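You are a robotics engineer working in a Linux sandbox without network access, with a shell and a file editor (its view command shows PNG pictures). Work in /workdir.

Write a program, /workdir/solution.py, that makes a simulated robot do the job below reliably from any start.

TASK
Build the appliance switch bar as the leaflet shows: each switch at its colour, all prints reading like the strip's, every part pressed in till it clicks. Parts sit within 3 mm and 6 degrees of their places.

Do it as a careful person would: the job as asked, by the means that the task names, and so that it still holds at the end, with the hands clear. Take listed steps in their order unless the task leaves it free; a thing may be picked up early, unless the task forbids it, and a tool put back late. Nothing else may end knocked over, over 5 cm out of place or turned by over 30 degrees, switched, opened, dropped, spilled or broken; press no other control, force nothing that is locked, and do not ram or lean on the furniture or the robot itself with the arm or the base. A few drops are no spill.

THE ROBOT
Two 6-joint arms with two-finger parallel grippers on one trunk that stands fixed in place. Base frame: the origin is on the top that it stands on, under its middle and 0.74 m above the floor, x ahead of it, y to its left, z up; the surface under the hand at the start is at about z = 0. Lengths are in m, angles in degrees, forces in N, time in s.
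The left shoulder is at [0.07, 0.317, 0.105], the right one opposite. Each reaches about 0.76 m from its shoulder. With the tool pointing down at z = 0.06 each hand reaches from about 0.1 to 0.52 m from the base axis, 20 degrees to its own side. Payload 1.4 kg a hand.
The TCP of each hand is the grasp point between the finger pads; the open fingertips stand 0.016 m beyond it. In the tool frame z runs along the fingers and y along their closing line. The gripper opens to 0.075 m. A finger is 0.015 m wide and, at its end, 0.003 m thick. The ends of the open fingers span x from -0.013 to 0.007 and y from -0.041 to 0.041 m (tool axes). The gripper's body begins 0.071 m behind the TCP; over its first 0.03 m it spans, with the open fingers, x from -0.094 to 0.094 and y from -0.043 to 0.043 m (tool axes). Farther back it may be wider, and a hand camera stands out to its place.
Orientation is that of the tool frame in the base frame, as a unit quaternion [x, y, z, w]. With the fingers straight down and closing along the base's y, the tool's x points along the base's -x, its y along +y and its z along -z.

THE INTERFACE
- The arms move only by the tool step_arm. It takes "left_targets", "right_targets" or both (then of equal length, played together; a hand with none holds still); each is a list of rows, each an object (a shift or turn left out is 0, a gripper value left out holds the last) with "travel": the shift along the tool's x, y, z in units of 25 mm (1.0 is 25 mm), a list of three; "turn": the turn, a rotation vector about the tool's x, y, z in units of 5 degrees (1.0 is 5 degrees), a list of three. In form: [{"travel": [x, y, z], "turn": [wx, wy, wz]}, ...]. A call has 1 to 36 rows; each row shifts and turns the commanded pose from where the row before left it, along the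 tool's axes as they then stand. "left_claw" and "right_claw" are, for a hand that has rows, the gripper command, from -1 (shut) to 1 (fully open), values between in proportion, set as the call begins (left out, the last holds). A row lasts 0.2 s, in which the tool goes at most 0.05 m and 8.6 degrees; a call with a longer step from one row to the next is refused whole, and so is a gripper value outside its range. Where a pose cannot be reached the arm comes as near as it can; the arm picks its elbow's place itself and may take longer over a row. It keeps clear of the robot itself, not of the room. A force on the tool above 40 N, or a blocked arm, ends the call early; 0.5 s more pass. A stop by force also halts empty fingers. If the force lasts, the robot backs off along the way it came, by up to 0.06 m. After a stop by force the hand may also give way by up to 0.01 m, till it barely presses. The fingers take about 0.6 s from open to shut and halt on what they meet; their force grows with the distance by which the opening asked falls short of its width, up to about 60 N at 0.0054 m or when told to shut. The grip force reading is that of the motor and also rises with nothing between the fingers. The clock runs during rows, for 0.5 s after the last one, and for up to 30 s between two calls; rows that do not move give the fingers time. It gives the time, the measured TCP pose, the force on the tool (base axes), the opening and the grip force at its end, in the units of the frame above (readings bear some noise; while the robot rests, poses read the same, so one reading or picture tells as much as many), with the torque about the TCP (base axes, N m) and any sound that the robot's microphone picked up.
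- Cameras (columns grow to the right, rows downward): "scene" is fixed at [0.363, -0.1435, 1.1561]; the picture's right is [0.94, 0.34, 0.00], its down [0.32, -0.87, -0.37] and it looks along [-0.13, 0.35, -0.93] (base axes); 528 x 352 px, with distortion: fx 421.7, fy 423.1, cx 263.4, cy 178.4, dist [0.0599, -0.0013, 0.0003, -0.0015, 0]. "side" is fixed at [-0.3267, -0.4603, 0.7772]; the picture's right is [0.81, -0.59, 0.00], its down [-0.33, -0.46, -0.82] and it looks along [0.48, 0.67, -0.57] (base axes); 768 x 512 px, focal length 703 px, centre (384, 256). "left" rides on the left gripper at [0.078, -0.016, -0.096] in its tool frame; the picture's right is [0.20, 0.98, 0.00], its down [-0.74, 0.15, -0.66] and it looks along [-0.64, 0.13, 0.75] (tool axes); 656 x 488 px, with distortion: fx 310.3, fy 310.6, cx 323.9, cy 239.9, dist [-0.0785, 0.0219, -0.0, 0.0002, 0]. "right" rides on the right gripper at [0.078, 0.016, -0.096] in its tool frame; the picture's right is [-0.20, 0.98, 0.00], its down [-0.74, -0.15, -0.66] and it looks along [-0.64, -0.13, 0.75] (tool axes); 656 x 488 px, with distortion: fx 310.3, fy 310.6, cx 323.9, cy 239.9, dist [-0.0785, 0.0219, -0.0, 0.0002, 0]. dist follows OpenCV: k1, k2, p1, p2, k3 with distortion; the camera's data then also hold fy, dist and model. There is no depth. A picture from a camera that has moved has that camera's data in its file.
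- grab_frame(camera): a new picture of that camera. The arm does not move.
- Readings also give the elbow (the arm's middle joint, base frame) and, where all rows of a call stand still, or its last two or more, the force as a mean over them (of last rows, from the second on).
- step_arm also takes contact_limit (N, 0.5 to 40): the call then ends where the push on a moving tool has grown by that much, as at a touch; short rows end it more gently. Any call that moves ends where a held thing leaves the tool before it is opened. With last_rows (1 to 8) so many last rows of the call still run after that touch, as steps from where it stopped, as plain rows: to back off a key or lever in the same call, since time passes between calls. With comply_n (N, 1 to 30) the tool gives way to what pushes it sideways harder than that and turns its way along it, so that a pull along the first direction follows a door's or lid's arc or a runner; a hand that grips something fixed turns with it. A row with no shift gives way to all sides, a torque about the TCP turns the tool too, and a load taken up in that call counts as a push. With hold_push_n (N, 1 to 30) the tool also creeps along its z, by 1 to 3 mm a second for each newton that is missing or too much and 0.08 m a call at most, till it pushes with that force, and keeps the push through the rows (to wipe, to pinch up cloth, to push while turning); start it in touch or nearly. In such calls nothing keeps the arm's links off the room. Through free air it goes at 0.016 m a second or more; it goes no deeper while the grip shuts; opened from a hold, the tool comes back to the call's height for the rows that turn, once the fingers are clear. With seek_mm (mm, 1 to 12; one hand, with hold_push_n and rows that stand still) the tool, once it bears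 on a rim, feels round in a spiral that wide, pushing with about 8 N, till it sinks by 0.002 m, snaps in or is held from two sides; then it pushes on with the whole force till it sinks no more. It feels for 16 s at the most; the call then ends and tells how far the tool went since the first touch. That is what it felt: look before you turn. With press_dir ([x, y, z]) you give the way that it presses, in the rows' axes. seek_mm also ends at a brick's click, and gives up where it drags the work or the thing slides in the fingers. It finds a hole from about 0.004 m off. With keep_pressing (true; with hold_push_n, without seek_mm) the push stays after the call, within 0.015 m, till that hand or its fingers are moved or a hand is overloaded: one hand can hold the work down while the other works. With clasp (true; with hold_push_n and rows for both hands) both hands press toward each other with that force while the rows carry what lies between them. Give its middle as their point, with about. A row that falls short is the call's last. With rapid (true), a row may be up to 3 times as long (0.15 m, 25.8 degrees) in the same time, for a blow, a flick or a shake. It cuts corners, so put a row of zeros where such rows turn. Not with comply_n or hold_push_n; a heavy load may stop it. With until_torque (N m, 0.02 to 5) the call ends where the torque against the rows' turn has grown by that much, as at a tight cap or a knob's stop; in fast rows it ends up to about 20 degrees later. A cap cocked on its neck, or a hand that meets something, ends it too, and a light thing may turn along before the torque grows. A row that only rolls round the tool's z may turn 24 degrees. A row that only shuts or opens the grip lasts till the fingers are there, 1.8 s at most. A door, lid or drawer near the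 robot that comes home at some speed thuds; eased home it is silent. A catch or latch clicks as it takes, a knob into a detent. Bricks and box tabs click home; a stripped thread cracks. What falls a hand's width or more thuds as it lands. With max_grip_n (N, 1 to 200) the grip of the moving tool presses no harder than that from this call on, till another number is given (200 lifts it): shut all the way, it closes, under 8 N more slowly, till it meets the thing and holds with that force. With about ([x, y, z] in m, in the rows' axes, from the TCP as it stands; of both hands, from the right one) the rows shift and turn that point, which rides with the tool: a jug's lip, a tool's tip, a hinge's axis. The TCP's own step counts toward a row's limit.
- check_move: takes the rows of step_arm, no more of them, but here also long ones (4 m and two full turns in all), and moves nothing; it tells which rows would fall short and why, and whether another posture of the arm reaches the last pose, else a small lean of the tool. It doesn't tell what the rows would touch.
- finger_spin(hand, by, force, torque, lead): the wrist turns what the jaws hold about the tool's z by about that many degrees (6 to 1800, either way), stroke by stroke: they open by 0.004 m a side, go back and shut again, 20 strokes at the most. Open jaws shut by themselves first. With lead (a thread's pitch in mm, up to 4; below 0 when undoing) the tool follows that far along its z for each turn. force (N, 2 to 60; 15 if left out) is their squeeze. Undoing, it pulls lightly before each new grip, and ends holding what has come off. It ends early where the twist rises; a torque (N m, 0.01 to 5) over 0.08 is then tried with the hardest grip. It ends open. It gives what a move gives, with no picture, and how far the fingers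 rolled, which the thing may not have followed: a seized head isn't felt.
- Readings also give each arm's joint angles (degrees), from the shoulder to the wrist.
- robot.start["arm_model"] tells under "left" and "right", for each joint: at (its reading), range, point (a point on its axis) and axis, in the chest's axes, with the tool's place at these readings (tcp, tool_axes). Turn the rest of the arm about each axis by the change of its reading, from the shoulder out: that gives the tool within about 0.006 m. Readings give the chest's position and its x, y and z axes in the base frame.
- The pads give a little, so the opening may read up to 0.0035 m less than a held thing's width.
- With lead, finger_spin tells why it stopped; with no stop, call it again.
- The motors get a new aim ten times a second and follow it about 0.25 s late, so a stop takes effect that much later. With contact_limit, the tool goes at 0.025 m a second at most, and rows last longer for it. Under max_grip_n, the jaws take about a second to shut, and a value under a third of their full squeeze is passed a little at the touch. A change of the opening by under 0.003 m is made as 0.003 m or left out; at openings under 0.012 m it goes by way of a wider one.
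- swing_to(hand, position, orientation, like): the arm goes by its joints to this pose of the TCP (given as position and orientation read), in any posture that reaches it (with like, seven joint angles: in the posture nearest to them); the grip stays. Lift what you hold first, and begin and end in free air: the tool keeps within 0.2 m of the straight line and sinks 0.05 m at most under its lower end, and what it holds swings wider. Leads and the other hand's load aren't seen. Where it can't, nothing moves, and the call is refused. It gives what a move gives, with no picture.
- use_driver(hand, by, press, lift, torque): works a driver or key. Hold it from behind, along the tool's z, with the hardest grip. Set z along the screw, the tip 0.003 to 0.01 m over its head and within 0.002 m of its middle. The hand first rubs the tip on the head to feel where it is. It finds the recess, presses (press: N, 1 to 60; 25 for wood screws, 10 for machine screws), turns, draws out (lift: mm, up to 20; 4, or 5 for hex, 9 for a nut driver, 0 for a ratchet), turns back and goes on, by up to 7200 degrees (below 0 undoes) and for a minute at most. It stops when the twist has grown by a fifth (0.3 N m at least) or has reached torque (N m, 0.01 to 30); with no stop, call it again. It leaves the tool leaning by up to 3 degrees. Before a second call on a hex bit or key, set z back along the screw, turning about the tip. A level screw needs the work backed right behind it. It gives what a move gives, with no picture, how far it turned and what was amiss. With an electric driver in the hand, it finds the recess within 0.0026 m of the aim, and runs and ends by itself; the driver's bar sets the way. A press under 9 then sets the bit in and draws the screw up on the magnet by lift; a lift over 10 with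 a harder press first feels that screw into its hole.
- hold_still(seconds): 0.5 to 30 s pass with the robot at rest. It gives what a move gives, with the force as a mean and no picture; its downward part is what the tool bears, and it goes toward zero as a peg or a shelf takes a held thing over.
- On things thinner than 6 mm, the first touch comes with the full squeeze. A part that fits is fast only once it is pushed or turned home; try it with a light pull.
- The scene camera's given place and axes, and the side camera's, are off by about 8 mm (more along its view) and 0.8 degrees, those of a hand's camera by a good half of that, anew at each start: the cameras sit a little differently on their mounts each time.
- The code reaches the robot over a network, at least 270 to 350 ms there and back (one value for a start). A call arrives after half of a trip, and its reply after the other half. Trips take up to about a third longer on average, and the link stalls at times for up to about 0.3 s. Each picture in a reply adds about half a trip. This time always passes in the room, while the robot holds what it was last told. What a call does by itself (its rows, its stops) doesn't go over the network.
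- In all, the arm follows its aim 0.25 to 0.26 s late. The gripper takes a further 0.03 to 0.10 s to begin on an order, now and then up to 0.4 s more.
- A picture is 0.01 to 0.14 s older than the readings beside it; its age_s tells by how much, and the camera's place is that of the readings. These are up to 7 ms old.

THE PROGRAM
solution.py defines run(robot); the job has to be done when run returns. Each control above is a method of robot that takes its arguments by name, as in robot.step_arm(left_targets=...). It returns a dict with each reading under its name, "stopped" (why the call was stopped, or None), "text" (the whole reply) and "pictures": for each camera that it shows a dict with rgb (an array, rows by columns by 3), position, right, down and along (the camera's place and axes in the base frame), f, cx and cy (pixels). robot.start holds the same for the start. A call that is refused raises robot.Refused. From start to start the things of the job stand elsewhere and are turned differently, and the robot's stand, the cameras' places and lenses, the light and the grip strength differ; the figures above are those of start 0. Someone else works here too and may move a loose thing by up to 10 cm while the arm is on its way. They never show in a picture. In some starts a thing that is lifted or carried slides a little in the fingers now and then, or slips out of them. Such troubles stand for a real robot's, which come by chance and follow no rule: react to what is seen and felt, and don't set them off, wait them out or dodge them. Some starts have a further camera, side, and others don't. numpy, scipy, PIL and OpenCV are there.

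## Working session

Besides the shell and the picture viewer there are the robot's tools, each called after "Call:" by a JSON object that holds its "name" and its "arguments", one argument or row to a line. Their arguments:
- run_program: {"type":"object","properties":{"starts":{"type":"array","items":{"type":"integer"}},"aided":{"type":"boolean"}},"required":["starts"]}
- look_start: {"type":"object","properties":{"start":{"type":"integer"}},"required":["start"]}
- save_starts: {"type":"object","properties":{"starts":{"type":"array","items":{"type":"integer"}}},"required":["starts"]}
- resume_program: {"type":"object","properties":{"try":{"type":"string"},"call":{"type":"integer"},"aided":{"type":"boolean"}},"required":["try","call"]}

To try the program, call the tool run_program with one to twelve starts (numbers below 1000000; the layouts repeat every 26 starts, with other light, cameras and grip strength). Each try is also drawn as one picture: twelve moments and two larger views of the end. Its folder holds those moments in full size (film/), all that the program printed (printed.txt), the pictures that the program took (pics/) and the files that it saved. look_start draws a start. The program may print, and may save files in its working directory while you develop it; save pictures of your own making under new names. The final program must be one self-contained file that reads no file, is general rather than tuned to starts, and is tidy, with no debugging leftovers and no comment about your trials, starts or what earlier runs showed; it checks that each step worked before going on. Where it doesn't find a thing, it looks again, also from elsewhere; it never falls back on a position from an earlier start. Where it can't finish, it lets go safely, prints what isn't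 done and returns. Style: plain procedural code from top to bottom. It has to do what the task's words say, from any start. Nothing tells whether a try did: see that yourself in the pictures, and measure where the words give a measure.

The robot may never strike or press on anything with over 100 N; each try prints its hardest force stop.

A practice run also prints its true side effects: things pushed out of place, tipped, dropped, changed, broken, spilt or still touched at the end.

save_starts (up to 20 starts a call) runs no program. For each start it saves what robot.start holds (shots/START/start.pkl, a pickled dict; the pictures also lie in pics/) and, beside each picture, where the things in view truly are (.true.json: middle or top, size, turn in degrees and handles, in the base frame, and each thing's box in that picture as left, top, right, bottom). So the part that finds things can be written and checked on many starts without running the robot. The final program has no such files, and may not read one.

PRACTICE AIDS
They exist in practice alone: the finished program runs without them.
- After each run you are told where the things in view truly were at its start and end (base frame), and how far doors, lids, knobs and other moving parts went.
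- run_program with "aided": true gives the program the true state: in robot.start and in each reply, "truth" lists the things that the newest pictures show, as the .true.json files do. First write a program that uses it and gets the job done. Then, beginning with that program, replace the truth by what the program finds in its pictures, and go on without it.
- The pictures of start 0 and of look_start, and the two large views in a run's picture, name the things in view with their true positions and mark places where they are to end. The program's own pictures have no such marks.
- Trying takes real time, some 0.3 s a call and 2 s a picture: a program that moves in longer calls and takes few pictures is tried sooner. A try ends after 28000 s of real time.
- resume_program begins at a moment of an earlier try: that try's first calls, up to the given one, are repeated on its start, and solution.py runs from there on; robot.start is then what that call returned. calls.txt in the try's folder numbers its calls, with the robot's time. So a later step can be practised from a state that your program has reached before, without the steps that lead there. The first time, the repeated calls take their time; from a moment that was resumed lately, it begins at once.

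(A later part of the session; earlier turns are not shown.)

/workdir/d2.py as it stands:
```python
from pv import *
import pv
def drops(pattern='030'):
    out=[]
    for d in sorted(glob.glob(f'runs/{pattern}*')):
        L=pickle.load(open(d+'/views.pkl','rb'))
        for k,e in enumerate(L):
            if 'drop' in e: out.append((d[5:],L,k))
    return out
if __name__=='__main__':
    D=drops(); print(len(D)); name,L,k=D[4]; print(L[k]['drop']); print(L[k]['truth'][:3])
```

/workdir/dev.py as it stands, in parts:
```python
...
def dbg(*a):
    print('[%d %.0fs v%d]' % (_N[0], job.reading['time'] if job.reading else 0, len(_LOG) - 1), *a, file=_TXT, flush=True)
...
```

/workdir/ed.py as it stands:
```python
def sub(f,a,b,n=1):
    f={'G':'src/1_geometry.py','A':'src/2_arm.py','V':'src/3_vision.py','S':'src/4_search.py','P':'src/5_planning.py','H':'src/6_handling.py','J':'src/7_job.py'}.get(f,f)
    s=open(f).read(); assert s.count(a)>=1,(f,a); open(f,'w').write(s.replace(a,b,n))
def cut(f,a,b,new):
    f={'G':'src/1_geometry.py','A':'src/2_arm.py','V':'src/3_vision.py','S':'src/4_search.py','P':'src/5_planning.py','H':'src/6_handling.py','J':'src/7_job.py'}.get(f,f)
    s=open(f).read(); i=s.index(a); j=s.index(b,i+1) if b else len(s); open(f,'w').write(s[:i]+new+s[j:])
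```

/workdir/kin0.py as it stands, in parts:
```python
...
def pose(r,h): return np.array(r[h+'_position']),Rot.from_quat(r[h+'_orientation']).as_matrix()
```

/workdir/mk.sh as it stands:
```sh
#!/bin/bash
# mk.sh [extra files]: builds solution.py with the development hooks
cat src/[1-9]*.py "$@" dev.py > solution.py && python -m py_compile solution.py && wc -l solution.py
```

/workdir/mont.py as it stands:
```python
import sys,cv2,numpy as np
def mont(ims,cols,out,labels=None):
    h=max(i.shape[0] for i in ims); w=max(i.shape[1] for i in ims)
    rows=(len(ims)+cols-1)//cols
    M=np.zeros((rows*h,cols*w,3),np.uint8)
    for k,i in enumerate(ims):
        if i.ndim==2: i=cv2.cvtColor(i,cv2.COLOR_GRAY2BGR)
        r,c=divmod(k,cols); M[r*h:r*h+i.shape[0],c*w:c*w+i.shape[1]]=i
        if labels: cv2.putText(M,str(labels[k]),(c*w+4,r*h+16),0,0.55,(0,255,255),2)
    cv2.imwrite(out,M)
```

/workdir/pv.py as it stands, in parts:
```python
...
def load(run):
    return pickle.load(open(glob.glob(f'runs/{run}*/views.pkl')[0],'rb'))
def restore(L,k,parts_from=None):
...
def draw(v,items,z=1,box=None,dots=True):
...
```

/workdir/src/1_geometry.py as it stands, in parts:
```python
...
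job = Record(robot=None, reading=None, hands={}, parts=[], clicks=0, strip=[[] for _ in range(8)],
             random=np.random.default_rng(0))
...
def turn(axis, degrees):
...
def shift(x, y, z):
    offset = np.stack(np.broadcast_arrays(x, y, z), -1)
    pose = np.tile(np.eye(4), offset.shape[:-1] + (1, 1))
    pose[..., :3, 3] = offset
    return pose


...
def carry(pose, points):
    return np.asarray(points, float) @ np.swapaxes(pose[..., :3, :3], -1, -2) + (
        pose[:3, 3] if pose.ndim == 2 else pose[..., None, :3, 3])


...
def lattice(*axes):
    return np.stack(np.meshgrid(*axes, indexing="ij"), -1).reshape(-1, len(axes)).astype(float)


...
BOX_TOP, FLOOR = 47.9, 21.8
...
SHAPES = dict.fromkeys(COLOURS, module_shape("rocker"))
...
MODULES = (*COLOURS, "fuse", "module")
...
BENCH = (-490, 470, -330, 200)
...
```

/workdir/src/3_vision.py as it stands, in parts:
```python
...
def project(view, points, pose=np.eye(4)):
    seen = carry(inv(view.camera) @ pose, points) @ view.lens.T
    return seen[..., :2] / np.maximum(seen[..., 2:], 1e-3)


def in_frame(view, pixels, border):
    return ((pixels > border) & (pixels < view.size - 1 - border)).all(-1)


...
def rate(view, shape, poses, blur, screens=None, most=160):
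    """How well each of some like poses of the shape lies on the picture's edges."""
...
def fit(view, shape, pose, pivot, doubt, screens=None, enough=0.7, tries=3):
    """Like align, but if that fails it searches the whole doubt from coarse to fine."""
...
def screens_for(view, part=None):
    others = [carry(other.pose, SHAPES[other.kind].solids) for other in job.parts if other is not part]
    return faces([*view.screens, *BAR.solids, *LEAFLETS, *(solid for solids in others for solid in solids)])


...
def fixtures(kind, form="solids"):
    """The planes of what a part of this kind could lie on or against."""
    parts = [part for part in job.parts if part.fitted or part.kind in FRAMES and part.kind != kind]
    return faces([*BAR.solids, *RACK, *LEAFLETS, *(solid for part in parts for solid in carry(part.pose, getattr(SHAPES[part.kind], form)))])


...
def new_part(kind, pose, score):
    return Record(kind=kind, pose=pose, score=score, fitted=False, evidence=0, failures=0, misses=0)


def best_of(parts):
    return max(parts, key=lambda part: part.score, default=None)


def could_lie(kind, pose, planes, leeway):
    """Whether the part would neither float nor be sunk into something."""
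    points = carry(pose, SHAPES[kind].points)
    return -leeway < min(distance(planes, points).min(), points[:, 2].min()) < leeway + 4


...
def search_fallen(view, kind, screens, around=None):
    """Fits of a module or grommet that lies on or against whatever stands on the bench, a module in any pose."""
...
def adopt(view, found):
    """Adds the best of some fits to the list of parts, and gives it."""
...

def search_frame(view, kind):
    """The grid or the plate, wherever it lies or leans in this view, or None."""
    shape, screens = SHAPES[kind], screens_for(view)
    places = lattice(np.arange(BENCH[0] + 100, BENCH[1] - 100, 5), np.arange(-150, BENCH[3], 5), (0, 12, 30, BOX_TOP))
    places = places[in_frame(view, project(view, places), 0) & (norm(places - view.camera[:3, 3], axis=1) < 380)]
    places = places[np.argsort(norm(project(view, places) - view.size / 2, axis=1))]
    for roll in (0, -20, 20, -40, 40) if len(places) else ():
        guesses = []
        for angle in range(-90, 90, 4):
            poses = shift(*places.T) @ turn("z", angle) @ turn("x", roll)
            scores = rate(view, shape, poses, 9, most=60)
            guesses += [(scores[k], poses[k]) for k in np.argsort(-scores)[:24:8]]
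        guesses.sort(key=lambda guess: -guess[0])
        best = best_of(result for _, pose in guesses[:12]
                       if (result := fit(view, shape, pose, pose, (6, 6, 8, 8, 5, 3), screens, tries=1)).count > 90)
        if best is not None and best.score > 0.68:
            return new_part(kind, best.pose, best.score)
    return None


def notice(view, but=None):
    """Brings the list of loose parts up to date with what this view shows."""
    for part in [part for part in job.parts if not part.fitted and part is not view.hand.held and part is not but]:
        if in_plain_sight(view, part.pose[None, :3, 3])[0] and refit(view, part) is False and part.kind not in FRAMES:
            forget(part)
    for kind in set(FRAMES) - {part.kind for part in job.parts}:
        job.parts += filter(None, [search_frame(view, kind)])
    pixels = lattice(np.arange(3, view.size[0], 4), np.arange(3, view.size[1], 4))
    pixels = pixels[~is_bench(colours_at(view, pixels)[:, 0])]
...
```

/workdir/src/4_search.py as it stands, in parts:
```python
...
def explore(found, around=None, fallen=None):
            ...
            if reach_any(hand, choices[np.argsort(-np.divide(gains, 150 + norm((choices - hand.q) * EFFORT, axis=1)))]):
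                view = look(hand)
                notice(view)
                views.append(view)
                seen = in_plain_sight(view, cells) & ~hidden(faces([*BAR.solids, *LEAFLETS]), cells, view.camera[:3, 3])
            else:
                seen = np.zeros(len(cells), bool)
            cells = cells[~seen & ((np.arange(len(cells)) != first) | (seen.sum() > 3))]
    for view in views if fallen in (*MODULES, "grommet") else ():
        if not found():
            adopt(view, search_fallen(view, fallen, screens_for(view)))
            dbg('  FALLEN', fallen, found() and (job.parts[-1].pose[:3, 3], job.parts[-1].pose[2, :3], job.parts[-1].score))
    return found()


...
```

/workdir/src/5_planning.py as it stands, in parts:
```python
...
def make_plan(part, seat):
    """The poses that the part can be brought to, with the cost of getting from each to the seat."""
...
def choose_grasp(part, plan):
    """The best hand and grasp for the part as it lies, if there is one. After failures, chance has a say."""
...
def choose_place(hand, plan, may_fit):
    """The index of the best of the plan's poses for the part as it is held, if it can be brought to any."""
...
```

```bash
cd /workdir; export OMP_NUM_THREADS=1; cat > _e.py <<'EOF'
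from ed import *
cut('V','def search_frame(','def notice(','''def search_frame(view, kind):
    """The grid or the plate, wherever it lies or leans in this view, or None."""
    shape, screens, planes = SHAPES[kind], screens_for(view), fixtures(kind)
    places = lattice(np.arange(BENCH[0] + 100, BENCH[1] - 100, 5), np.arange(-150, BENCH[3], 5), (0, 12, 24, 36, BOX_TOP, 62))
    places = places[in_frame(view, project(view, places), 0) & (norm(places - view.camera[:3, 3], axis=1) < 380)]
    places = places[np.argsort(norm(project(view, places) - view.size / 2, axis=1))]
    found = []
    for roll in (0, -20, 20, -40, 40, -60, 60) if len(places) else ():
        guesses = []
        for angle in range(-90, 90, 4):
            poses = shift(*places.T) @ turn("z", angle) @ turn("x", roll)
            scores = rate(view, shape, poses, 9, most=60)
            likely = [k for k in np.argsort(-scores)[:160:4] if could_lie(kind, poses[k], planes, 10)]
            guesses += [(scores[k], poses[k]) for k in likely[:3]]
        guesses.sort(key=lambda guess: -guess[0])
        results = [fit(view, shape, pose, pose, (6, 6, 8, 8, 5, 3), screens, tries=1) for _, pose in guesses[:12]]
        found += [new_part(kind, result.pose, result.score) for result in results
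                  if result.count > 90 and result.score > 0.68 and could_lie(kind, result.pose, planes, 2.8 + view.doubt[2])]
        if found and best_of(found).score > 0.8:
            break
    return best_of(found)


''')
sub('S','''    for view in views if fallen in (*MODULES, "grommet") else ():
        if not found():
            adopt(view, search_fallen(view, fallen, screens_for(view)))
            dbg('  FALLEN', fallen, found() and (job.parts[-1].pose[:3, 3], job.parts[-1].pose[2, :3], job.parts[-1].score))
''','''    if views and fallen in (*MODULES, "grommet") and not found():
        fits = [list(filter(is_new, search_fallen(view, fallen, screens_for(view)))) for view in views]
        adopt(*max(zip(views, fits), key=lambda pair: max([part.score for part in pair[1]], default=0)))
        dbg('  FALLEN', fallen, found() and (job.parts[-1].pose[:3, 3], job.parts[-1].pose[2, :3], job.parts[-1].score))
''')
EOF
python _e.py; cat > d7.py <<'EOF'
from d2 import *
import pv,time,re
g=pv.__dict__; g['dbg']=lambda *a:0
def tobar(c): return np.array([310-c[1]*1000,c[0]*1000-285,c[2]*1000])
for run,k,kind in (('031_start22',46,'grid'),('031_start25',138,'plate'),('031_start2/',153,'plate'),('031_start25',30,'grid')):
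    L=pickle.load(open(f'runs/{run}/views.pkl','rb')); v=restore(L,k); job.parts=[p for p in job.parts if p.kind!=kind]
    t=time.time(); p=search_frame(v,kind); print(run,[(tobar(t['centre']).round(),t['tilt'],t.get('turn')) for t in L[k]['truth'] if kind in t['name']],'%.0fs'%(time.time()-t))
    im=draw(v,[(SHAPES[kind],p.pose)] if p else []); cv2.imwrite(f'v/f_{run[9:].strip("/")}_{k}.png',im)
    if p is None: print('  none'); continue
    job.parts.append(p)
    print(' ',p.kind,carry(p.pose,(0,0,4.5)),p.pose[2,:3],p.score); seat=shift(0,0,BOX_TOP+(0.6 if p.kind=='grid' else 8.8))
    for f in range(4):
        p.failures=f; plan=make_plan(p,seat); h,gr=choose_grasp(p,plan)
        if h is not None:
            h.grip=inv(gr.tool); h.grasp=gr; h.held=p; i=choose_place(h,plan,True); print(' ',f,h.name,gr.width,gr.cost,gr.tool[:3,3],plan.poses[i][:3,3]); break
mont([cv2.imread(f) for f in sorted(glob.glob('v/f_*.png'))],2,'v/a.png')
EOF
rm -f v/f_*; python d7.py
```

```text
031_start22 [(array([-47., 115.,  20.]), 175, None)] 33s
  none
031_start25 [(array([31., 42., 44.]), 54, None)] 34s
  plate [20.29 61.61 51.53] [0.03 0.73 0.69] 0.7683823529411765
  0 left 9.6 12.0 [11.5 24.2 18. ] [-155.  135.   12.]
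031_start2/ [(array([95., 99., 12.]), 14, None)] 5s
  plate [94.66 99.56 11.22] [0.01 0.27 0.96] 0.9846153846153847
  0 left 9.6 12.0 [11.5 24.2 18. ] [-155.  135.   12.]
031_start25 [(array([-115.,  108.,   13.]), 15, None)] 5s
  grid [-115.25  107.8    13.98] [-0.02  0.26  0.97] 0.9222797927461139
  0 left 9.6 12.0 [-11.5  22.2  18. ] [ 0.   0.  48.5]
```

View /workdir/v/a.png

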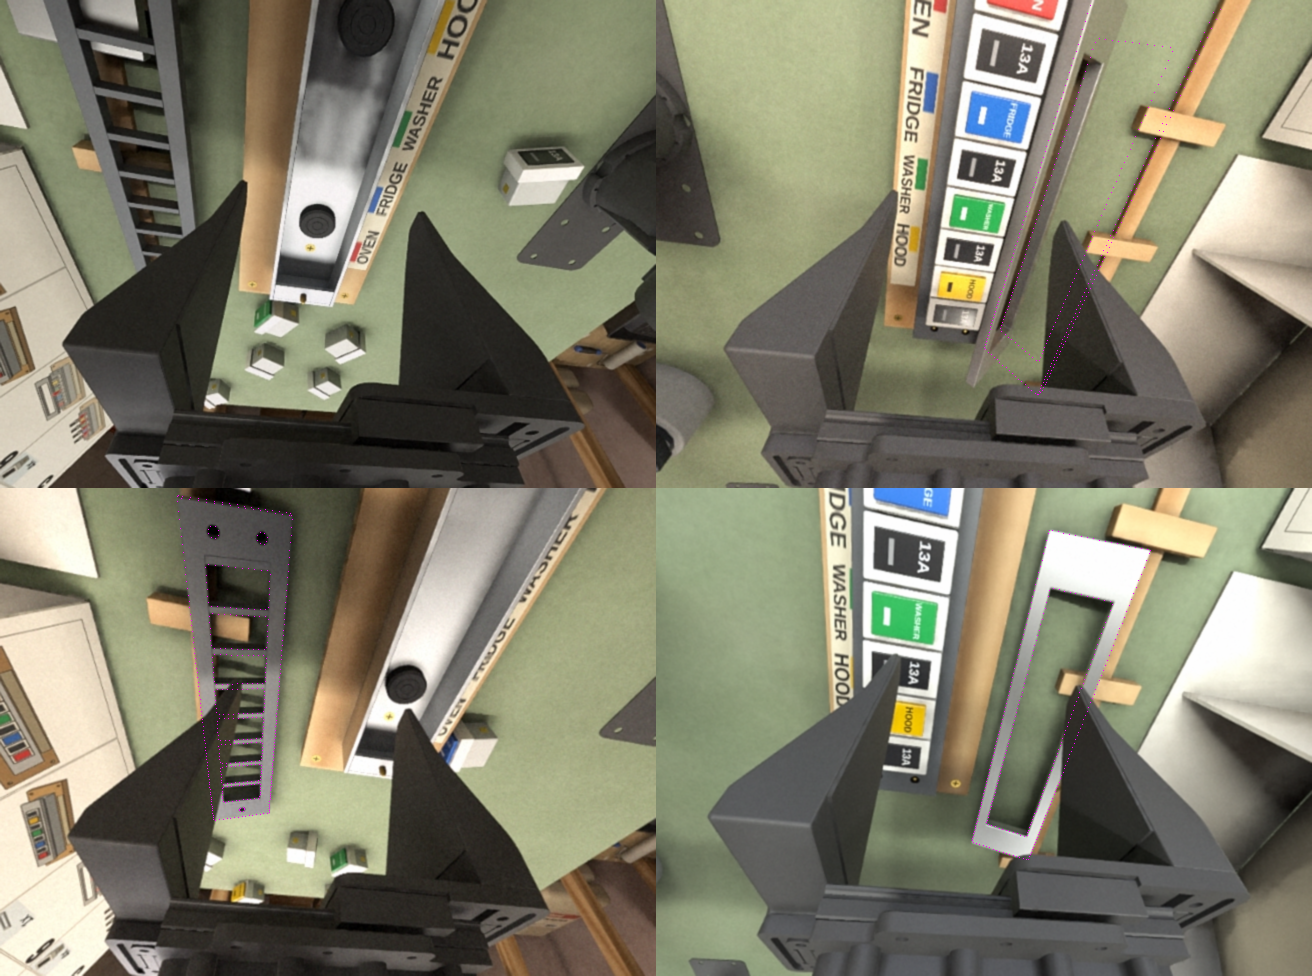

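```bash
cd /workdir; export OMP_NUM_THREADS=1; grep -hE "refit .* (plate|grid)" runs/02[5-9]*/dev.txt | awk '{print $7, $6}' | sort | awk '{a[$1]=a[$1]" "$2} END{for(k in a) print k, a[k]}' | cut -c1-700; grep -hE "hold " runs/029*/dev.txt | wc -l; grep -h "real time" runs/029*/dev.txt | head -12
```

```text
grid  0.86 0.87 0.87 0.88 0.88 0.89 0.89 0.89 0.89 0.89 0.90 0.90 0.95 0.96 0.96 0.96
plate  0.76 0.76 0.76 0.79 0.80 0.81 0.81 0.84 0.84 0.84 0.90 0.94 0.94 0.96 0.97
946
[727 1475s v147] real time 728 cpu 74
[628 1220s v129] real time 627 cpu 71
[619 1262s v127] real time 631 cpu 63
[653 1371s v136] real time 672 cpu 68
[732 1408s v140] real time 686 cpu 65
[688 1380s v138] real time 686 cpu 76
[691 1493s v135] real time 831 cpu 215
[631 1251s v128] real time 632 cpu 63
[596 1250s v126] real time 607 cpu 56
[709 1424s v148] real time 730 cpu 85
[630 1299s v126] real time 648 cpu 75
[640 1308s v133] real time 679 cpu 89
```

```bash
cd /workdir; ./mk.sh
```

```text
1864 solution.py
```

Call:
{"name": "run_program", "arguments": {
  "starts": [52,53,54,59,61,69,70,71,72,73,74,77]
}}

```text
start 52: the program ran to its end; ended at 1355 s after 639 calls; force stops 0; side effects: none; picture: runs/032_start52/film.png
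truly, at the start (base frame, m): cable grommet middle [0.185, 0.033, 0.008], turned 79.0 degrees; cable grommet middle [0.432, -0.024, 0.008], turned 90.0 degrees; grid frame middle [0.42, 0.465, 0.017], turned -90.0 degrees; red oven switch module middle [0.191, 0.104, 0.012], turned -147.0 degrees; blue fridge switch module middle [0.323, 0.581, 0.012], turned 138.0 degrees; green washer switch module middle [0.203, 0.317, 0.012], turned 142.0 degrees; yellow hood switch module middle [0.181, 0.491, 0.012], turned 23.0 degrees; fuse module middle [0.257, 0.553, 0.012], turned -120.0 degrees; fuse module middle [0.4, 0.696, 0.012], turned 71.0 degrees; fuse module middle [0.306, -0.003, 0.012], turned 74.0 degrees; fuse module middle [0.442, 0.626, 0.012], turned -115.0 degrees; clip-on face plate middle [0.42, 0.155, 0.017], turned -90.0 degrees; red tap valve middle [0.415, -0.25, 0.035], turned -90.0 degrees; cross handle middle [0.33, -0.265, 0.007], turned -100.0 degrees; blue tap valve middle [0.415, -0.18, 0.035], turned -90.0 degrees; spout bush middle [0.33, -0.175, 0.011], turned -90.0 degrees
truly, at the end (base frame, m): cable grommet middle [0.285, 0.25, 0.024], turned 137.0 degrees; cable grommet middle [0.285, 0.37, 0.024], turned 149.0 degrees; grid frame middle [0.285, 0.31, 0.053], turned -90.0 degrees; red oven switch module middle [0.285, 0.401, 0.053], turned -90.0 degrees; blue fridge switch module middle [0.285, 0.349, 0.053], turned -90.0 degrees; green washer switch module middle [0.285, 0.297, 0.053], turned -90.0 degrees; yellow hood switch module middle [0.285, 0.245, 0.053], turned -90.0 degrees; fuse module middle [0.285, 0.375, 0.052], turned -90.0 degrees; fuse module middle [0.285, 0.323, 0.052], turned -90.0 degrees; fuse module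 middle [0.285, 0.219, 0.052], turned -90.0 degrees; fuse module middle [0.285, 0.271, 0.052], turned -90.0 degrees; clip-on face plate middle [0.285, 0.31, 0.062], turned -90.0 degrees; pillar base ring middle [0.245, -0.275, 0.004], turned -90.0 degrees; cross handle middle [0.33, -0.265, 0.007], turned -100.0 degrees; blue index button middle [0.245, -0.2, 0.008], turned -90.0 degrees; spout bush middle [0.33, -0.175, 0.011], turned -90.0 degrees

start 53: the program ran to its end; ended at 1220 s after 583 calls; force stops 0; side effects: none; picture: runs/032_start53/film.png
truly, at the start (base frame, m): cable grommet middle [0.262, 0.1, 0.008], turned -168.0 degrees; cable grommet middle [0.325, 0.075, 0.008], turned -125.0 degrees; grid frame middle [0.42, 0.465, 0.017], turned -90.0 degrees; red oven switch module middle [0.29, -0.001, 0.012], turned 60.0 degrees; blue fridge switch module middle [0.143, 0.67, 0.012], turned -72.0 degrees; green washer switch module middle [0.252, 0.576, 0.012], turned -7.0 degrees; yellow hood switch module middle [0.449, 0.665, 0.012], turned -102.0 degrees; fuse module middle [0.163, 0.379, 0.012], turned 7.0 degrees; fuse module middle [0.208, 0.509, 0.012], turned 174.0 degrees; fuse module middle [0.106, 0.042, 0.012], turned 71.0 degrees; fuse module middle [0.263, 0.642, 0.012], turned -89.0 degrees; clip-on face plate middle [0.42, 0.155, 0.017], turned -90.0 degrees; red tap valve middle [0.415, -0.25, 0.035], turned -90.0 degrees; cross handle middle [0.33, -0.265, 0.007], turned -100.0 degrees; blue tap valve middle [0.415, -0.18, 0.035], turned -90.0 degrees; spout bush middle [0.33, -0.175, 0.011], turned -90.0 degrees
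truly, at the end (base frame, m): cable grommet middle [0.285, 0.25, 0.024], turned -124.0 degrees; cable grommet middle [0.285, 0.37, 0.024], turned -79.0 degrees; grid frame middle [0.285, 0.31, 0.053], turned -90.0 degrees; red oven switch module middle [0.285, 0.401, 0.053], turned -90.0 degrees; blue fridge switch module middle [0.285, 0.349, 0.053], turned -90.0 degrees; green washer switch module middle [0.285, 0.297, 0.053], turned -90.0 degrees; yellow hood switch module middle [0.285, 0.245, 0.053], turned -90.0 degrees; fuse module middle [0.285, 0.271, 0.052], turned -90.0 degrees; fuse module middle [0.285, 0.323, 0.052], turned -90.0 degrees; fuse module middle [0.285, 0.219, 0.052], turned -90.0 degrees; fuse module middle [0.285, 0.375, 0.052], turned -90.0 degrees; clip-on face plate middle [0.285, 0.31, 0.062], turned -90.0 degrees; pillar base ring middle [0.245, -0.275, 0.004], turned -90.0 degrees; cross handle middle [0.33, -0.265, 0.007], turned -100.0 degrees; blue index button middle [0.245, -0.2, 0.008], turned -90.0 degrees; spout bush middle [0.33, -0.175, 0.011], turned -90.0 degrees

start 54: the program ran to its end; ended at 1471 s after 675 calls; force stops 0; side effects: none; picture: runs/032_start54/film.png
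truly, at the start (base frame, m): cable grommet middle [0.419, -0.044, 0.008], turned 18.0 degrees; cable grommet middle [0.204, 0.244, 0.008], turned -14.0 degrees; grid frame middle [0.42, 0.465, 0.017], turned -90.0 degrees; red oven switch module middle [0.338, 0.13, 0.012], turned 166.0 degrees; blue fridge switch module middle [0.341, 0.672, 0.012], turned 82.0 degrees; green washer switch module middle [0.36, 0.293, 0.012], turned -1.0 degrees; yellow hood switch module middle [0.135, 0.545, 0.012], turned -68.0 degrees; fuse module middle [0.254, 0.635, 0.012], turned 158.0 degrees; fuse module middle [0.268, 0.52, 0.012], turned 73.0 degrees; fuse module middle [0.089, 0.153, 0.012], turned -4.0 degrees; fuse module middle [0.338, 0.562, 0.012], turned -152.0 degrees; clip-on face plate middle [0.42, 0.155, 0.017], turned -90.0 degrees; red tap valve middle [0.415, -0.25, 0.035], turned -90.0 degrees; cross handle middle [0.33, -0.265, 0.007], turned -100.0 degrees; blue tap valve middle [0.415, -0.18, 0.035], turned -90.0 degrees; spout bush middle [0.33, -0.175, 0.011], turned -90.0 degrees
truly, at the end (base frame, m): cable grommet middle [0.285, 0.37, 0.024], turned 34.0 degrees; cable grommet middle [0.285, 0.25, 0.024], turned -29.0 degrees; grid frame middle [0.285, 0.31, 0.053], turned -90.0 degrees; red oven switch module middle [0.285, 0.401, 0.053], turned -90.0 degrees; blue fridge switch module middle [0.285, 0.349, 0.053], turned -90.0 degrees; green washer switch module middle [0.285, 0.297, 0.053], turned -90.0 degrees; yellow hood switch module middle [0.285, 0.245, 0.053], turned -90.0 degrees; fuse module middle [0.285, 0.323, 0.052], turned -90.0 degrees; fuse module middle [0.285, 0.375, 0.052], turned -90.0 degrees; fuse module middle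 [0.285, 0.219, 0.052], turned -91.0 degrees; fuse module middle [0.285, 0.271, 0.052], turned -90.0 degrees; clip-on face plate middle [0.285, 0.31, 0.062], turned -90.0 degrees; pillar base ring middle [0.245, -0.275, 0.004], turned -90.0 degrees; cross handle middle [0.33, -0.265, 0.007], turned -100.0 degrees; blue index button middle [0.245, -0.2, 0.008], turned -90.0 degrees; spout bush middle [0.33, -0.175, 0.011], turned -90.0 degrees

start 59: the program ran to its end; ended at 1423 s after 660 calls; force stops 0; side effects: none; picture: runs/032_start59/film.png
truly, at the start (base frame, m): cable grommet middle [0.212, 0.182, 0.008], turned 98.0 degrees; cable grommet middle [0.082, 0.097, 0.008], turned -16.0 degrees; grid frame middle [0.42, 0.465, 0.017], turned -90.0 degrees; red oven switch module middle [0.359, -0.028, 0.012], turned -122.0 degrees; blue fridge switch module middle [0.268, 0.696, 0.012], turned -44.0 degrees; green washer switch module middle [0.368, 0.645, 0.012], turned -81.0 degrees; yellow hood switch module middle [0.132, 0.685, 0.012], turned 159.0 degrees; fuse module middle [0.337, 0.533, 0.012], turned 155.0 degrees; fuse module middle [0.188, 0.408, 0.012], turned 46.0 degrees; fuse module middle [0.366, 0.247, 0.012], turned 103.0 degrees; fuse module middle [0.157, 0.578, 0.012], turned 134.0 degrees; clip-on face plate middle [0.42, 0.155, 0.017], turned -90.0 degrees; red tap valve middle [0.415, -0.25, 0.035], turned -90.0 degrees; cross handle middle [0.33, -0.265, 0.007], turned -100.0 degrees; blue tap valve middle [0.415, -0.18, 0.035], turned -90.0 degrees; spout bush middle [0.33, -0.175, 0.011], turned -90.0 degrees
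truly, at the end (base frame, m): cable grommet middle [0.285, 0.25, 0.024], turned 103.0 degrees; cable grommet middle [0.285, 0.37, 0.024], turned 75.0 degrees; grid frame middle [0.285, 0.31, 0.053], turned -90.0 degrees; red oven switch module middle [0.285, 0.401, 0.053], turned -90.0 degrees; blue fridge switch module middle [0.285, 0.349, 0.053], turned -90.0 degrees; green washer switch module middle [0.285, 0.297, 0.053], turned -90.0 degrees; yellow hood switch module middle [0.285, 0.245, 0.053], turned -90.0 degrees; fuse module middle [0.285, 0.271, 0.052], turned -90.0 degrees; fuse module middle [0.285, 0.375, 0.052], turned -90.0 degrees; fuse module middle [0.285, 0.219, 0.052], turned -90.0 degrees; fuse module middle [0.285, 0.323, 0.052], turned -90.0 degrees; clip-on face plate middle [0.285, 0.31, 0.062], turned -90.0 degrees; pillar base ring middle [0.245, -0.275, 0.004], turned -90.0 degrees; cross handle middle [0.33, -0.265, 0.007], turned -100.0 degrees; blue index button middle [0.245, -0.2, 0.008], turned -90.0 degrees; spout bush middle [0.33, -0.175, 0.011], turned -90.0 degrees

start 61: the program ran to its end; ended at 1360 s after 639 calls; force stops 0; side effects: none; picture: runs/032_start61/film.png
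truly, at the start (base frame, m): cable grommet middle [0.187, 0.005, 0.008], turned -140.0 degrees; cable grommet middle [0.416, -0.024, 0.008], turned -14.0 degrees; grid frame middle [0.42, 0.465, 0.017], turned -90.0 degrees; red oven switch module middle [0.137, 0.09, 0.012], turned 72.0 degrees; blue fridge switch module middle [0.332, 0.513, 0.012], turned 110.0 degrees; green washer switch module middle [0.09, 0.486, 0.012], turned 33.0 degrees; yellow hood switch module middle [0.302, 0.719, 0.012], turned -141.0 degrees; fuse module middle [0.203, 0.276, 0.012], turned -129.0 degrees; fuse module middle [0.277, 0.592, 0.012], turned 167.0 degrees; fuse module middle [0.298, 0.129, 0.012], turned 21.0 degrees; fuse module middle [0.208, 0.47, 0.012], turned 174.0 degrees; clip-on face plate middle [0.42, 0.155, 0.017], turned -90.0 degrees; red tap valve middle [0.415, -0.25, 0.035], turned -90.0 degrees; cross handle middle [0.33, -0.265, 0.007], turned -100.0 degrees; blue tap valve middle [0.415, -0.18, 0.035], turned -90.0 degrees; spout bush middle [0.33, -0.175, 0.011], turned -90.0 degrees
truly, at the end (base frame, m): cable grommet middle [0.285, 0.25, 0.024], turned -78.0 degrees; cable grommet middle [0.285, 0.37, 0.024], turned 31.0 degrees; grid frame middle [0.285, 0.31, 0.053], turned -90.0 degrees; red oven switch module middle [0.285, 0.401, 0.053], turned -90.0 degrees; blue fridge switch module middle [0.285, 0.349, 0.053], turned -90.0 degrees; green washer switch module middle [0.285, 0.297, 0.053], turned -90.0 degrees; yellow hood switch module middle [0.285, 0.245, 0.053], turned -90.0 degrees; fuse module middle [0.285, 0.271, 0.052], turned -90.0 degrees; fuse module middle [0.285, 0.375, 0.052], turned -90.0 degrees; fuse module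 middle [0.285, 0.219, 0.052], turned -90.0 degrees; fuse module middle [0.285, 0.323, 0.052], turned -90.0 degrees; clip-on face plate middle [0.285, 0.31, 0.062], turned -90.0 degrees; pillar base ring middle [0.245, -0.275, 0.004], turned -90.0 degrees; cross handle middle [0.33, -0.265, 0.007], turned -100.0 degrees; blue index button middle [0.245, -0.2, 0.008], turned -90.0 degrees; spout bush middle [0.33, -0.175, 0.011], turned -90.0 degrees

start 69: the program ran to its end; ended at 1503 s after 736 calls; force stops 0; side effects: none; picture: runs/032_start69/film.png
truly, at the start (base frame, m): cable grommet middle [0.415, -0.299, 0.008], turned -47.0 degrees; cable grommet middle [0.191, -0.089, 0.008], turned 111.0 degrees; grid frame middle [0.42, 0.265, 0.017], turned -90.0 degrees; red oven switch module middle [0.339, -0.287, 0.012], turned -149.0 degrees; blue fridge switch module middle [0.294, 0.294, 0.012], turned 23.0 degrees; green washer switch module middle [0.167, 0.305, 0.012], turned -98.0 degrees; yellow hood switch module middle [0.428, 0.53, 0.012], turned -71.0 degrees; fuse module middle [0.144, 0.218, 0.012], turned -156.0 degrees; fuse module middle [0.135, 0.134, 0.012], turned 82.0 degrees; fuse module middle [0.279, -0.072, 0.012], turned 174.0 degrees; fuse module middle [0.262, 0.466, 0.012], turned 89.0 degrees; clip-on face plate middle [0.419, -0.05, 0.017], turned -91.0 degrees; blue tap valve middle [0.415, -0.38, 0.035], turned -90.0 degrees; spout bush middle [0.33, -0.375, 0.011], turned -90.0 degrees; valve shroud middle [0.255, -0.325, 0.017], turned -90.0 degrees; red tap valve middle [0.415, -0.45, 0.035], turned -90.0 degrees
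truly, at the end (base frame, m): cable grommet middle [0.285, 0.17, 0.024], turned 119.0 degrees; cable grommet middle [0.285, 0.05, 0.024], turned -174.0 degrees; grid frame middle [0.285, 0.11, 0.053], turned -90.0 degrees; red oven switch module middle [0.285, 0.201, 0.053], turned -90.0 degrees; blue fridge switch module middle [0.285, 0.149, 0.053], turned -90.0 degrees; green washer switch module middle [0.285, 0.097, 0.053], turned -90.0 degrees; yellow hood switch module middle [0.285, 0.045, 0.053], turned -91.0 degrees; fuse module middle [0.285, 0.175, 0.052], turned -90.0 degrees; fuse module middle [0.285, 0.123, 0.052], turned -90.0 degrees; fuse module middle [0.285, 0.019, 0.052], turned -90.0 degrees; fuse module middle [0.285, 0.071, 0.052], turned -90.0 degrees; clip-on face plate middle [0.285, 0.11, 0.062], turned -90.0 degrees; valve shroud middle [0.255, -0.325, 0.017], turned -90.0 degrees; spout bush middle [0.33, -0.375, 0.011], turned -90.0 degrees; blue index button middle [0.245, -0.4, 0.008], turned -90.0 degrees; blue tap valve middle [0.415, -0.38, 0.035], turned -90.0 degrees

start 70: the program ran to its end; ended at 1217 s after 609 calls; force stops 0; side effects: none; picture: runs/032_start70/film.png
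truly, at the start (base frame, m): cable grommet middle [0.269, -0.035, 0.008], turned -57.0 degrees; cable grommet middle [0.327, 0.089, 0.008], turned -161.0 degrees; grid frame middle [0.42, 0.465, 0.017], turned -90.0 degrees; red oven switch module middle [0.259, 0.082, 0.012], turned 168.0 degrees; blue fridge switch module middle [0.337, 0.606, 0.012], turned 158.0 degrees; green washer switch module middle [0.284, 0.686, 0.012], turned -102.0 degrees; yellow hood switch module middle [0.275, 0.517, 0.012], turned 30.0 degrees; fuse module middle [0.139, 0.472, 0.012], turned 46.0 degrees; fuse module middle [0.414, 0.669, 0.012], turned -2.0 degrees; fuse module middle [0.363, -0.077, 0.012], turned 57.0 degrees; fuse module middle [0.251, 0.592, 0.012], turned 48.0 degrees; clip-on face plate middle [0.42, 0.155, 0.017], turned -90.0 degrees; red tap valve middle [0.415, -0.25, 0.035], turned -90.0 degrees; cross handle middle [0.33, -0.265, 0.007], turned -100.0 degrees; blue tap valve middle [0.415, -0.18, 0.035], turned -90.0 degrees; spout bush middle [0.33, -0.175, 0.011], turned -90.0 degrees
truly, at the end (base frame, m): cable grommet middle [0.285, 0.37, 0.024], turned 3.0 degrees; cable grommet middle [0.285, 0.25, 0.024], turned -114.0 degrees; grid frame middle [0.285, 0.31, 0.053], turned -90.0 degrees; red oven switch module middle [0.285, 0.401, 0.053], turned -90.0 degrees; blue fridge switch module middle [0.285, 0.349, 0.053], turned -90.0 degrees; green washer switch module middle [0.285, 0.297, 0.053], turned -90.0 degrees; yellow hood switch module middle [0.285, 0.245, 0.053], turned -90.0 degrees; fuse module middle [0.285, 0.375, 0.052], turned -90.0 degrees; fuse module middle [0.285, 0.271, 0.052], turned -90.0 degrees; fuse module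 middle [0.285, 0.219, 0.052], turned -90.0 degrees; fuse module middle [0.285, 0.323, 0.052], turned -90.0 degrees; clip-on face plate middle [0.285, 0.31, 0.062], turned -90.0 degrees; pillar base ring middle [0.245, -0.275, 0.004], turned -90.0 degrees; cross handle middle [0.33, -0.265, 0.007], turned -100.0 degrees; blue index button middle [0.245, -0.2, 0.008], turned -90.0 degrees; spout bush middle [0.33, -0.175, 0.011], turned -90.0 degrees

start 71: the program did not end by itself; ended at 235 s after 141 calls; force stops 0; side effects: grid grommet is still touched; picture: runs/032_start71/film.png
truly, at the start (base frame, m): cable grommet middle [0.169, 0.238, 0.008], turned 169.0 degrees; cable grommet middle [0.286, 0.03, 0.008], turned -85.0 degrees; grid frame middle [0.42, 0.465, 0.017], turned -90.0 degrees; red oven switch module middle [0.343, -0.048, 0.012], turned -95.0 degrees; blue fridge switch module middle [0.206, 0.314, 0.012], turned 167.0 degrees; green washer switch module middle [0.28, 0.702, 0.012], turned -45.0 degrees; yellow hood switch module middle [0.039, 0.613, 0.012], turned 172.0 degrees; fuse module middle [0.236, 0.532, 0.012], turned 59.0 degrees; fuse module middle [0.135, 0.621, 0.012], turned -3.0 degrees; fuse module middle [0.255, 0.109, 0.012], turned -18.0 degrees; fuse module middle [0.306, 0.563, 0.012], turned 75.0 degrees; clip-on face plate middle [0.42, 0.155, 0.017], turned -90.0 degrees; red tap valve middle [0.415, -0.25, 0.035], turned -90.0 degrees; cross handle middle [0.33, -0.265, 0.007], turned -100.0 degrees; blue tap valve middle [0.415, -0.18, 0.035], turned -90.0 degrees; spout bush middle [0.33, -0.175, 0.011], turned -90.0 degrees
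truly, at the end (base frame, m): cable grommet middle [0.282, 0.247, 0.078], turned 154.0 degrees; cable grommet middle [0.286, 0.03, 0.008], turned -85.0 degrees; grid frame middle [0.42, 0.465, 0.017], turned -90.0 degrees; red oven switch module middle [0.343, -0.048, 0.012], turned -95.0 degrees; blue fridge switch module middle [0.206, 0.314, 0.012], turned 167.0 degrees; green washer switch module middle [0.28, 0.702, 0.012], turned -45.0 degrees; yellow hood switch module middle [0.039, 0.613, 0.012], turned 172.0 degrees; fuse module middle [0.236, 0.532, 0.012], turned 59.0 degrees; fuse module middle [0.135, 0.621, 0.012], turned -3.0 degrees; fuse module middle [0.255, 0.109, 0.012], turned -18.0 degrees; fuse module middle [0.306, 0.563, 0.012], turned 75.0 degrees; clip-on face plate middle [0.42, 0.155, 0.017], turned -90.0 degrees; pillar base ring middle [0.245, -0.275, 0.004], turned -90.0 degrees; cross handle middle [0.33, -0.265, 0.007], turned -100.0 degrees; blue index button middle [0.245, -0.2, 0.008], turned -90.0 degrees; spout bush middle [0.33, -0.175, 0.011], turned -90.0 degrees

start 72: the program ran to its end; ended at 1305 s after 629 calls; force stops 0; side effects: none; picture: runs/032_start72/film.png
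truly, at the start (base frame, m): cable grommet middle [0.217, 0.251, 0.008], turned 15.0 degrees; cable grommet middle [0.172, 0.136, 0.008], turned 107.0 degrees; grid frame middle [0.42, 0.465, 0.017], turned -90.0 degrees; red oven switch module middle [0.362, 0.298, 0.012], turned 177.0 degrees; blue fridge switch module middle [0.125, 0.661, 0.012], turned -62.0 degrees; green washer switch module middle [0.262, 0.719, 0.012], turned 98.0 degrees; yellow hood switch module middle [0.224, 0.526, 0.012], turned -2.0 degrees; fuse module middle [0.324, 0.612, 0.012], turned -177.0 degrees; fuse module middle [0.209, 0.656, 0.012], turned -14.0 degrees; fuse module middle [0.281, 0.022, 0.012], turned -135.0 degrees; fuse module middle [0.372, 0.706, 0.012], turned -8.0 degrees; clip-on face plate middle [0.42, 0.155, 0.017], turned -90.0 degrees; red tap valve middle [0.415, -0.25, 0.035], turned -90.0 degrees; cross handle middle [0.33, -0.265, 0.007], turned -100.0 degrees; blue tap valve middle [0.415, -0.18, 0.035], turned -90.0 degrees; spout bush middle [0.33, -0.175, 0.011], turned -90.0 degrees
truly, at the end (base frame, m): cable grommet middle [0.285, 0.25, 0.024], turned 0.0 degrees; cable grommet middle [0.285, 0.37, 0.024], turned 167.0 degrees; grid frame middle [0.285, 0.31, 0.053], turned -90.0 degrees; red oven switch module middle [0.285, 0.401, 0.053], turned -90.0 degrees; blue fridge switch module middle [0.285, 0.349, 0.053], turned -90.0 degrees; green washer switch module middle [0.285, 0.297, 0.053], turned -90.0 degrees; yellow hood switch module middle [0.285, 0.245, 0.053], turned -90.0 degrees; fuse module middle [0.285, 0.375, 0.052], turned -90.0 degrees; fuse module middle [0.285, 0.323, 0.052], turned -90.0 degrees; fuse module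 middle [0.285, 0.219, 0.052], turned -90.0 degrees; fuse module middle [0.285, 0.271, 0.052], turned -90.0 degrees; clip-on face plate middle [0.285, 0.31, 0.062], turned -90.0 degrees; pillar base ring middle [0.245, -0.275, 0.004], turned -90.0 degrees; cross handle middle [0.33, -0.265, 0.007], turned -100.0 degrees; blue index button middle [0.245, -0.2, 0.008], turned -90.0 degrees; spout bush middle [0.33, -0.175, 0.011], turned -90.0 degrees

start 73: the program ran to its end; ended at 1204 s after 607 calls; force stops 0; side effects: none; picture: runs/032_start73/film.png
truly, at the start (base frame, m): cable grommet middle [0.357, 0.342, 0.008], turned -57.0 degrees; cable grommet middle [0.179, 0.218, 0.008], turned 100.0 degrees; grid frame middle [0.42, 0.465, 0.017], turned -90.0 degrees; red oven switch module middle [0.379, -0.122, 0.012], turned 13.0 degrees; blue fridge switch module middle [0.182, 0.367, 0.012], turned -112.0 degrees; green washer switch module middle [0.057, 0.649, 0.012], turned 59.0 degrees; yellow hood switch module middle [0.121, 0.474, 0.012], turned -107.0 degrees; fuse module middle [0.278, 0.509, 0.012], turned -80.0 degrees; fuse module middle [0.294, 0.716, 0.012], turned 121.0 degrees; fuse module middle [0.311, 0.044, 0.012], turned 179.0 degrees; fuse module middle [0.287, 0.587, 0.012], turned -139.0 degrees; clip-on face plate middle [0.42, 0.155, 0.017], turned -90.0 degrees; red tap valve middle [0.415, -0.25, 0.035], turned -90.0 degrees; cross handle middle [0.33, -0.265, 0.007], turned -100.0 degrees; blue tap valve middle [0.415, -0.18, 0.035], turned -90.0 degrees; spout bush middle [0.33, -0.175, 0.011], turned -90.0 degrees
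truly, at the end (base frame, m): cable grommet middle [0.285, 0.25, 0.024], turned 103.0 degrees; grid frame middle [0.285, 0.31, 0.053], turned -90.0 degrees; red oven switch module middle [0.285, 0.401, 0.053], turned -90.0 degrees; blue fridge switch module middle [0.285, 0.349, 0.053], turned -90.0 degrees; green washer switch module middle [0.285, 0.297, 0.053], turned -90.0 degrees; yellow hood switch module middle [0.285, 0.245, 0.053], turned -90.0 degrees; fuse module middle [0.285, 0.375, 0.052], turned -90.0 degrees; fuse module middle [0.285, 0.323, 0.052], turned -90.0 degrees; fuse module middle [0.285, 0.219, 0.052], turned -90.0 degrees; fuse module middle [0.285, 0.271, 0.052], turned -90.0 degrees; clip-on face plate middle [0.285, 0.31, 0.062], turned -90.0 degrees; pillar base ring middle [0.245, -0.275, 0.004], turned -90.0 degrees; cross handle middle [0.33, -0.265, 0.007], turned -100.0 degrees; blue index button middle [0.245, -0.2, 0.008], turned -90.0 degrees; spout bush middle [0.33, -0.175, 0.011], turned -90.0 degrees; red tap valve middle [0.415, -0.25, 0.035], turned -90.0 degrees

start 74: the program did not end by itself; ended at 922 s after 450 calls; force stops 0; side effects: none; picture: runs/032_start74/film.png
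truly, at the start (base frame, m): cable grommet middle [0.213, 0.157, 0.008], turned -133.0 degrees; cable grommet middle [0.413, -0.035, 0.008], turned -36.0 degrees; grid frame middle [0.423, 0.472, 0.017], turned -90.0 degrees; red oven switch module middle [0.271, -0.011, 0.012], turned -136.0 degrees; blue fridge switch module middle [0.218, 0.551, 0.012], turned -37.0 degrees; green washer switch module middle [0.301, 0.514, 0.012], turned 152.0 degrees; yellow hood switch module middle [0.221, 0.655, 0.012], turned -133.0 degrees; fuse module middle [0.305, 0.608, 0.012], turned -124.0 degrees; fuse module middle [0.37, 0.717, 0.012], turned -154.0 degrees; fuse module middle [0.077, 0.075, 0.012], turned -150.0 degrees; fuse module middle [0.142, 0.313, 0.012], turned 105.0 degrees; clip-on face plate middle [0.42, 0.155, 0.017], turned -90.0 degrees; red tap valve middle [0.415, -0.25, 0.035], turned -90.0 degrees; cross handle middle [0.33, -0.265, 0.007], turned -100.0 degrees; blue tap valve middle [0.415, -0.18, 0.035], turned -90.0 degrees; spout bush middle [0.33, -0.175, 0.011], turned -90.0 degrees
truly, at the end (base frame, m): cable grommet middle [0.285, 0.25, 0.024], turned -148.0 degrees; cable grommet middle [0.285, 0.37, 0.024], turned 103.0 degrees; grid frame middle [0.285, 0.31, 0.053], turned -90.0 degrees; red oven switch module middle [0.285, 0.401, 0.053], turned -90.0 degrees; blue fridge switch module middle [0.285, 0.349, 0.053], turned -90.0 degrees; green washer switch module middle [0.285, 0.297, 0.053], turned -90.0 degrees; yellow hood switch module middle [0.285, 0.245, 0.053], turned -90.0 degrees; fuse module middle [0.285, 0.375, 0.052], turned -90.0 degrees; fuse module middle [0.37, 0.717, 0.012], turned -154.0 degrees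; fuse module middle [0.285, 0.219, 0.052], turned -90.0 degrees; fuse module middle [0.142, 0.313, 0.012], turned 105.0 degrees; clip-on face plate middle [0.42, 0.155, 0.017], turned -90.0 degrees; pillar base ring middle [0.245, -0.275, 0.004], turned -90.0 degrees; cross handle middle [0.33, -0.265, 0.007], turned -100.0 degrees; blue index button middle [0.245, -0.2, 0.008], turned -90.0 degrees; spout bush middle [0.33, -0.175, 0.011], turned -90.0 degrees

start 77: the program ran to its end; ended at 1607 s after 791 calls; force stops 0; side effects: none; picture: runs/032_start77/film.png
truly, at the start (base frame, m): cable grommet middle [0.089, 0.043, 0.008], turned 158.0 degrees; cable grommet middle [0.236, 0.063, 0.008], turned 12.0 degrees; grid frame middle [0.42, 0.465, 0.017], turned -90.0 degrees; red oven switch module middle [0.31, -0.063, 0.012], turned -121.0 degrees; blue fridge switch module middle [0.208, 0.424, 0.012], turned -170.0 degrees; green washer switch module middle [0.251, 0.642, 0.012], turned 155.0 degrees; yellow hood switch module middle [0.371, 0.766, 0.012], turned 147.0 degrees; fuse module middle [0.428, 0.65, 0.012], turned -129.0 degrees; fuse module middle [0.239, 0.739, 0.012], turned 49.0 degrees; fuse module middle [0.305, 0.016, 0.012], turned -86.0 degrees; fuse module middle [0.314, 0.62, 0.012], turned 7.0 degrees; clip-on face plate middle [0.42, 0.155, 0.017], turned -90.0 degrees; red tap valve middle [0.415, -0.25, 0.035], turned -90.0 degrees; cross handle middle [0.33, -0.265, 0.007], turned -100.0 degrees; blue tap valve middle [0.415, -0.18, 0.035], turned -90.0 degrees; spout bush middle [0.33, -0.175, 0.011], turned -90.0 degrees
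truly, at the end (base frame, m): cable grommet middle [0.285, 0.37, 0.024], turned -171.0 degrees; cable grommet middle [0.285, 0.25, 0.024], turned 56.0 degrees; grid frame middle [0.285, 0.31, 0.053], turned -90.0 degrees; red oven switch module middle [0.285, 0.401, 0.053], turned -90.0 degrees; blue fridge switch module middle [0.285, 0.349, 0.053], turned -90.0 degrees; green washer switch module middle [0.285, 0.297, 0.053], turned -90.0 degrees; yellow hood switch module middle [0.285, 0.245, 0.053], turned -90.0 degrees; fuse module middle [0.285, 0.375, 0.052], turned -90.0 degrees; fuse module middle [0.285, 0.271, 0.052], turned -90.0 degrees; fuse module middle [0.285, 0.219, 0.052], turned -90.0 degrees; fuse module middle [0.285, 0.323, 0.052], turned -90.0 degrees; clip-on face plate middle [0.285, 0.31, 0.062], turned -90.0 degrees; pillar base ring middle [0.245, -0.275, 0.004], turned -90.0 degrees; cross handle middle [0.33, -0.265, 0.007], turned -100.0 degrees; blue index button middle [0.245, -0.2, 0.008], turned -90.0 degrees; spout bush middle [0.33, -0.175, 0.011], turned -90.0 degrees
```

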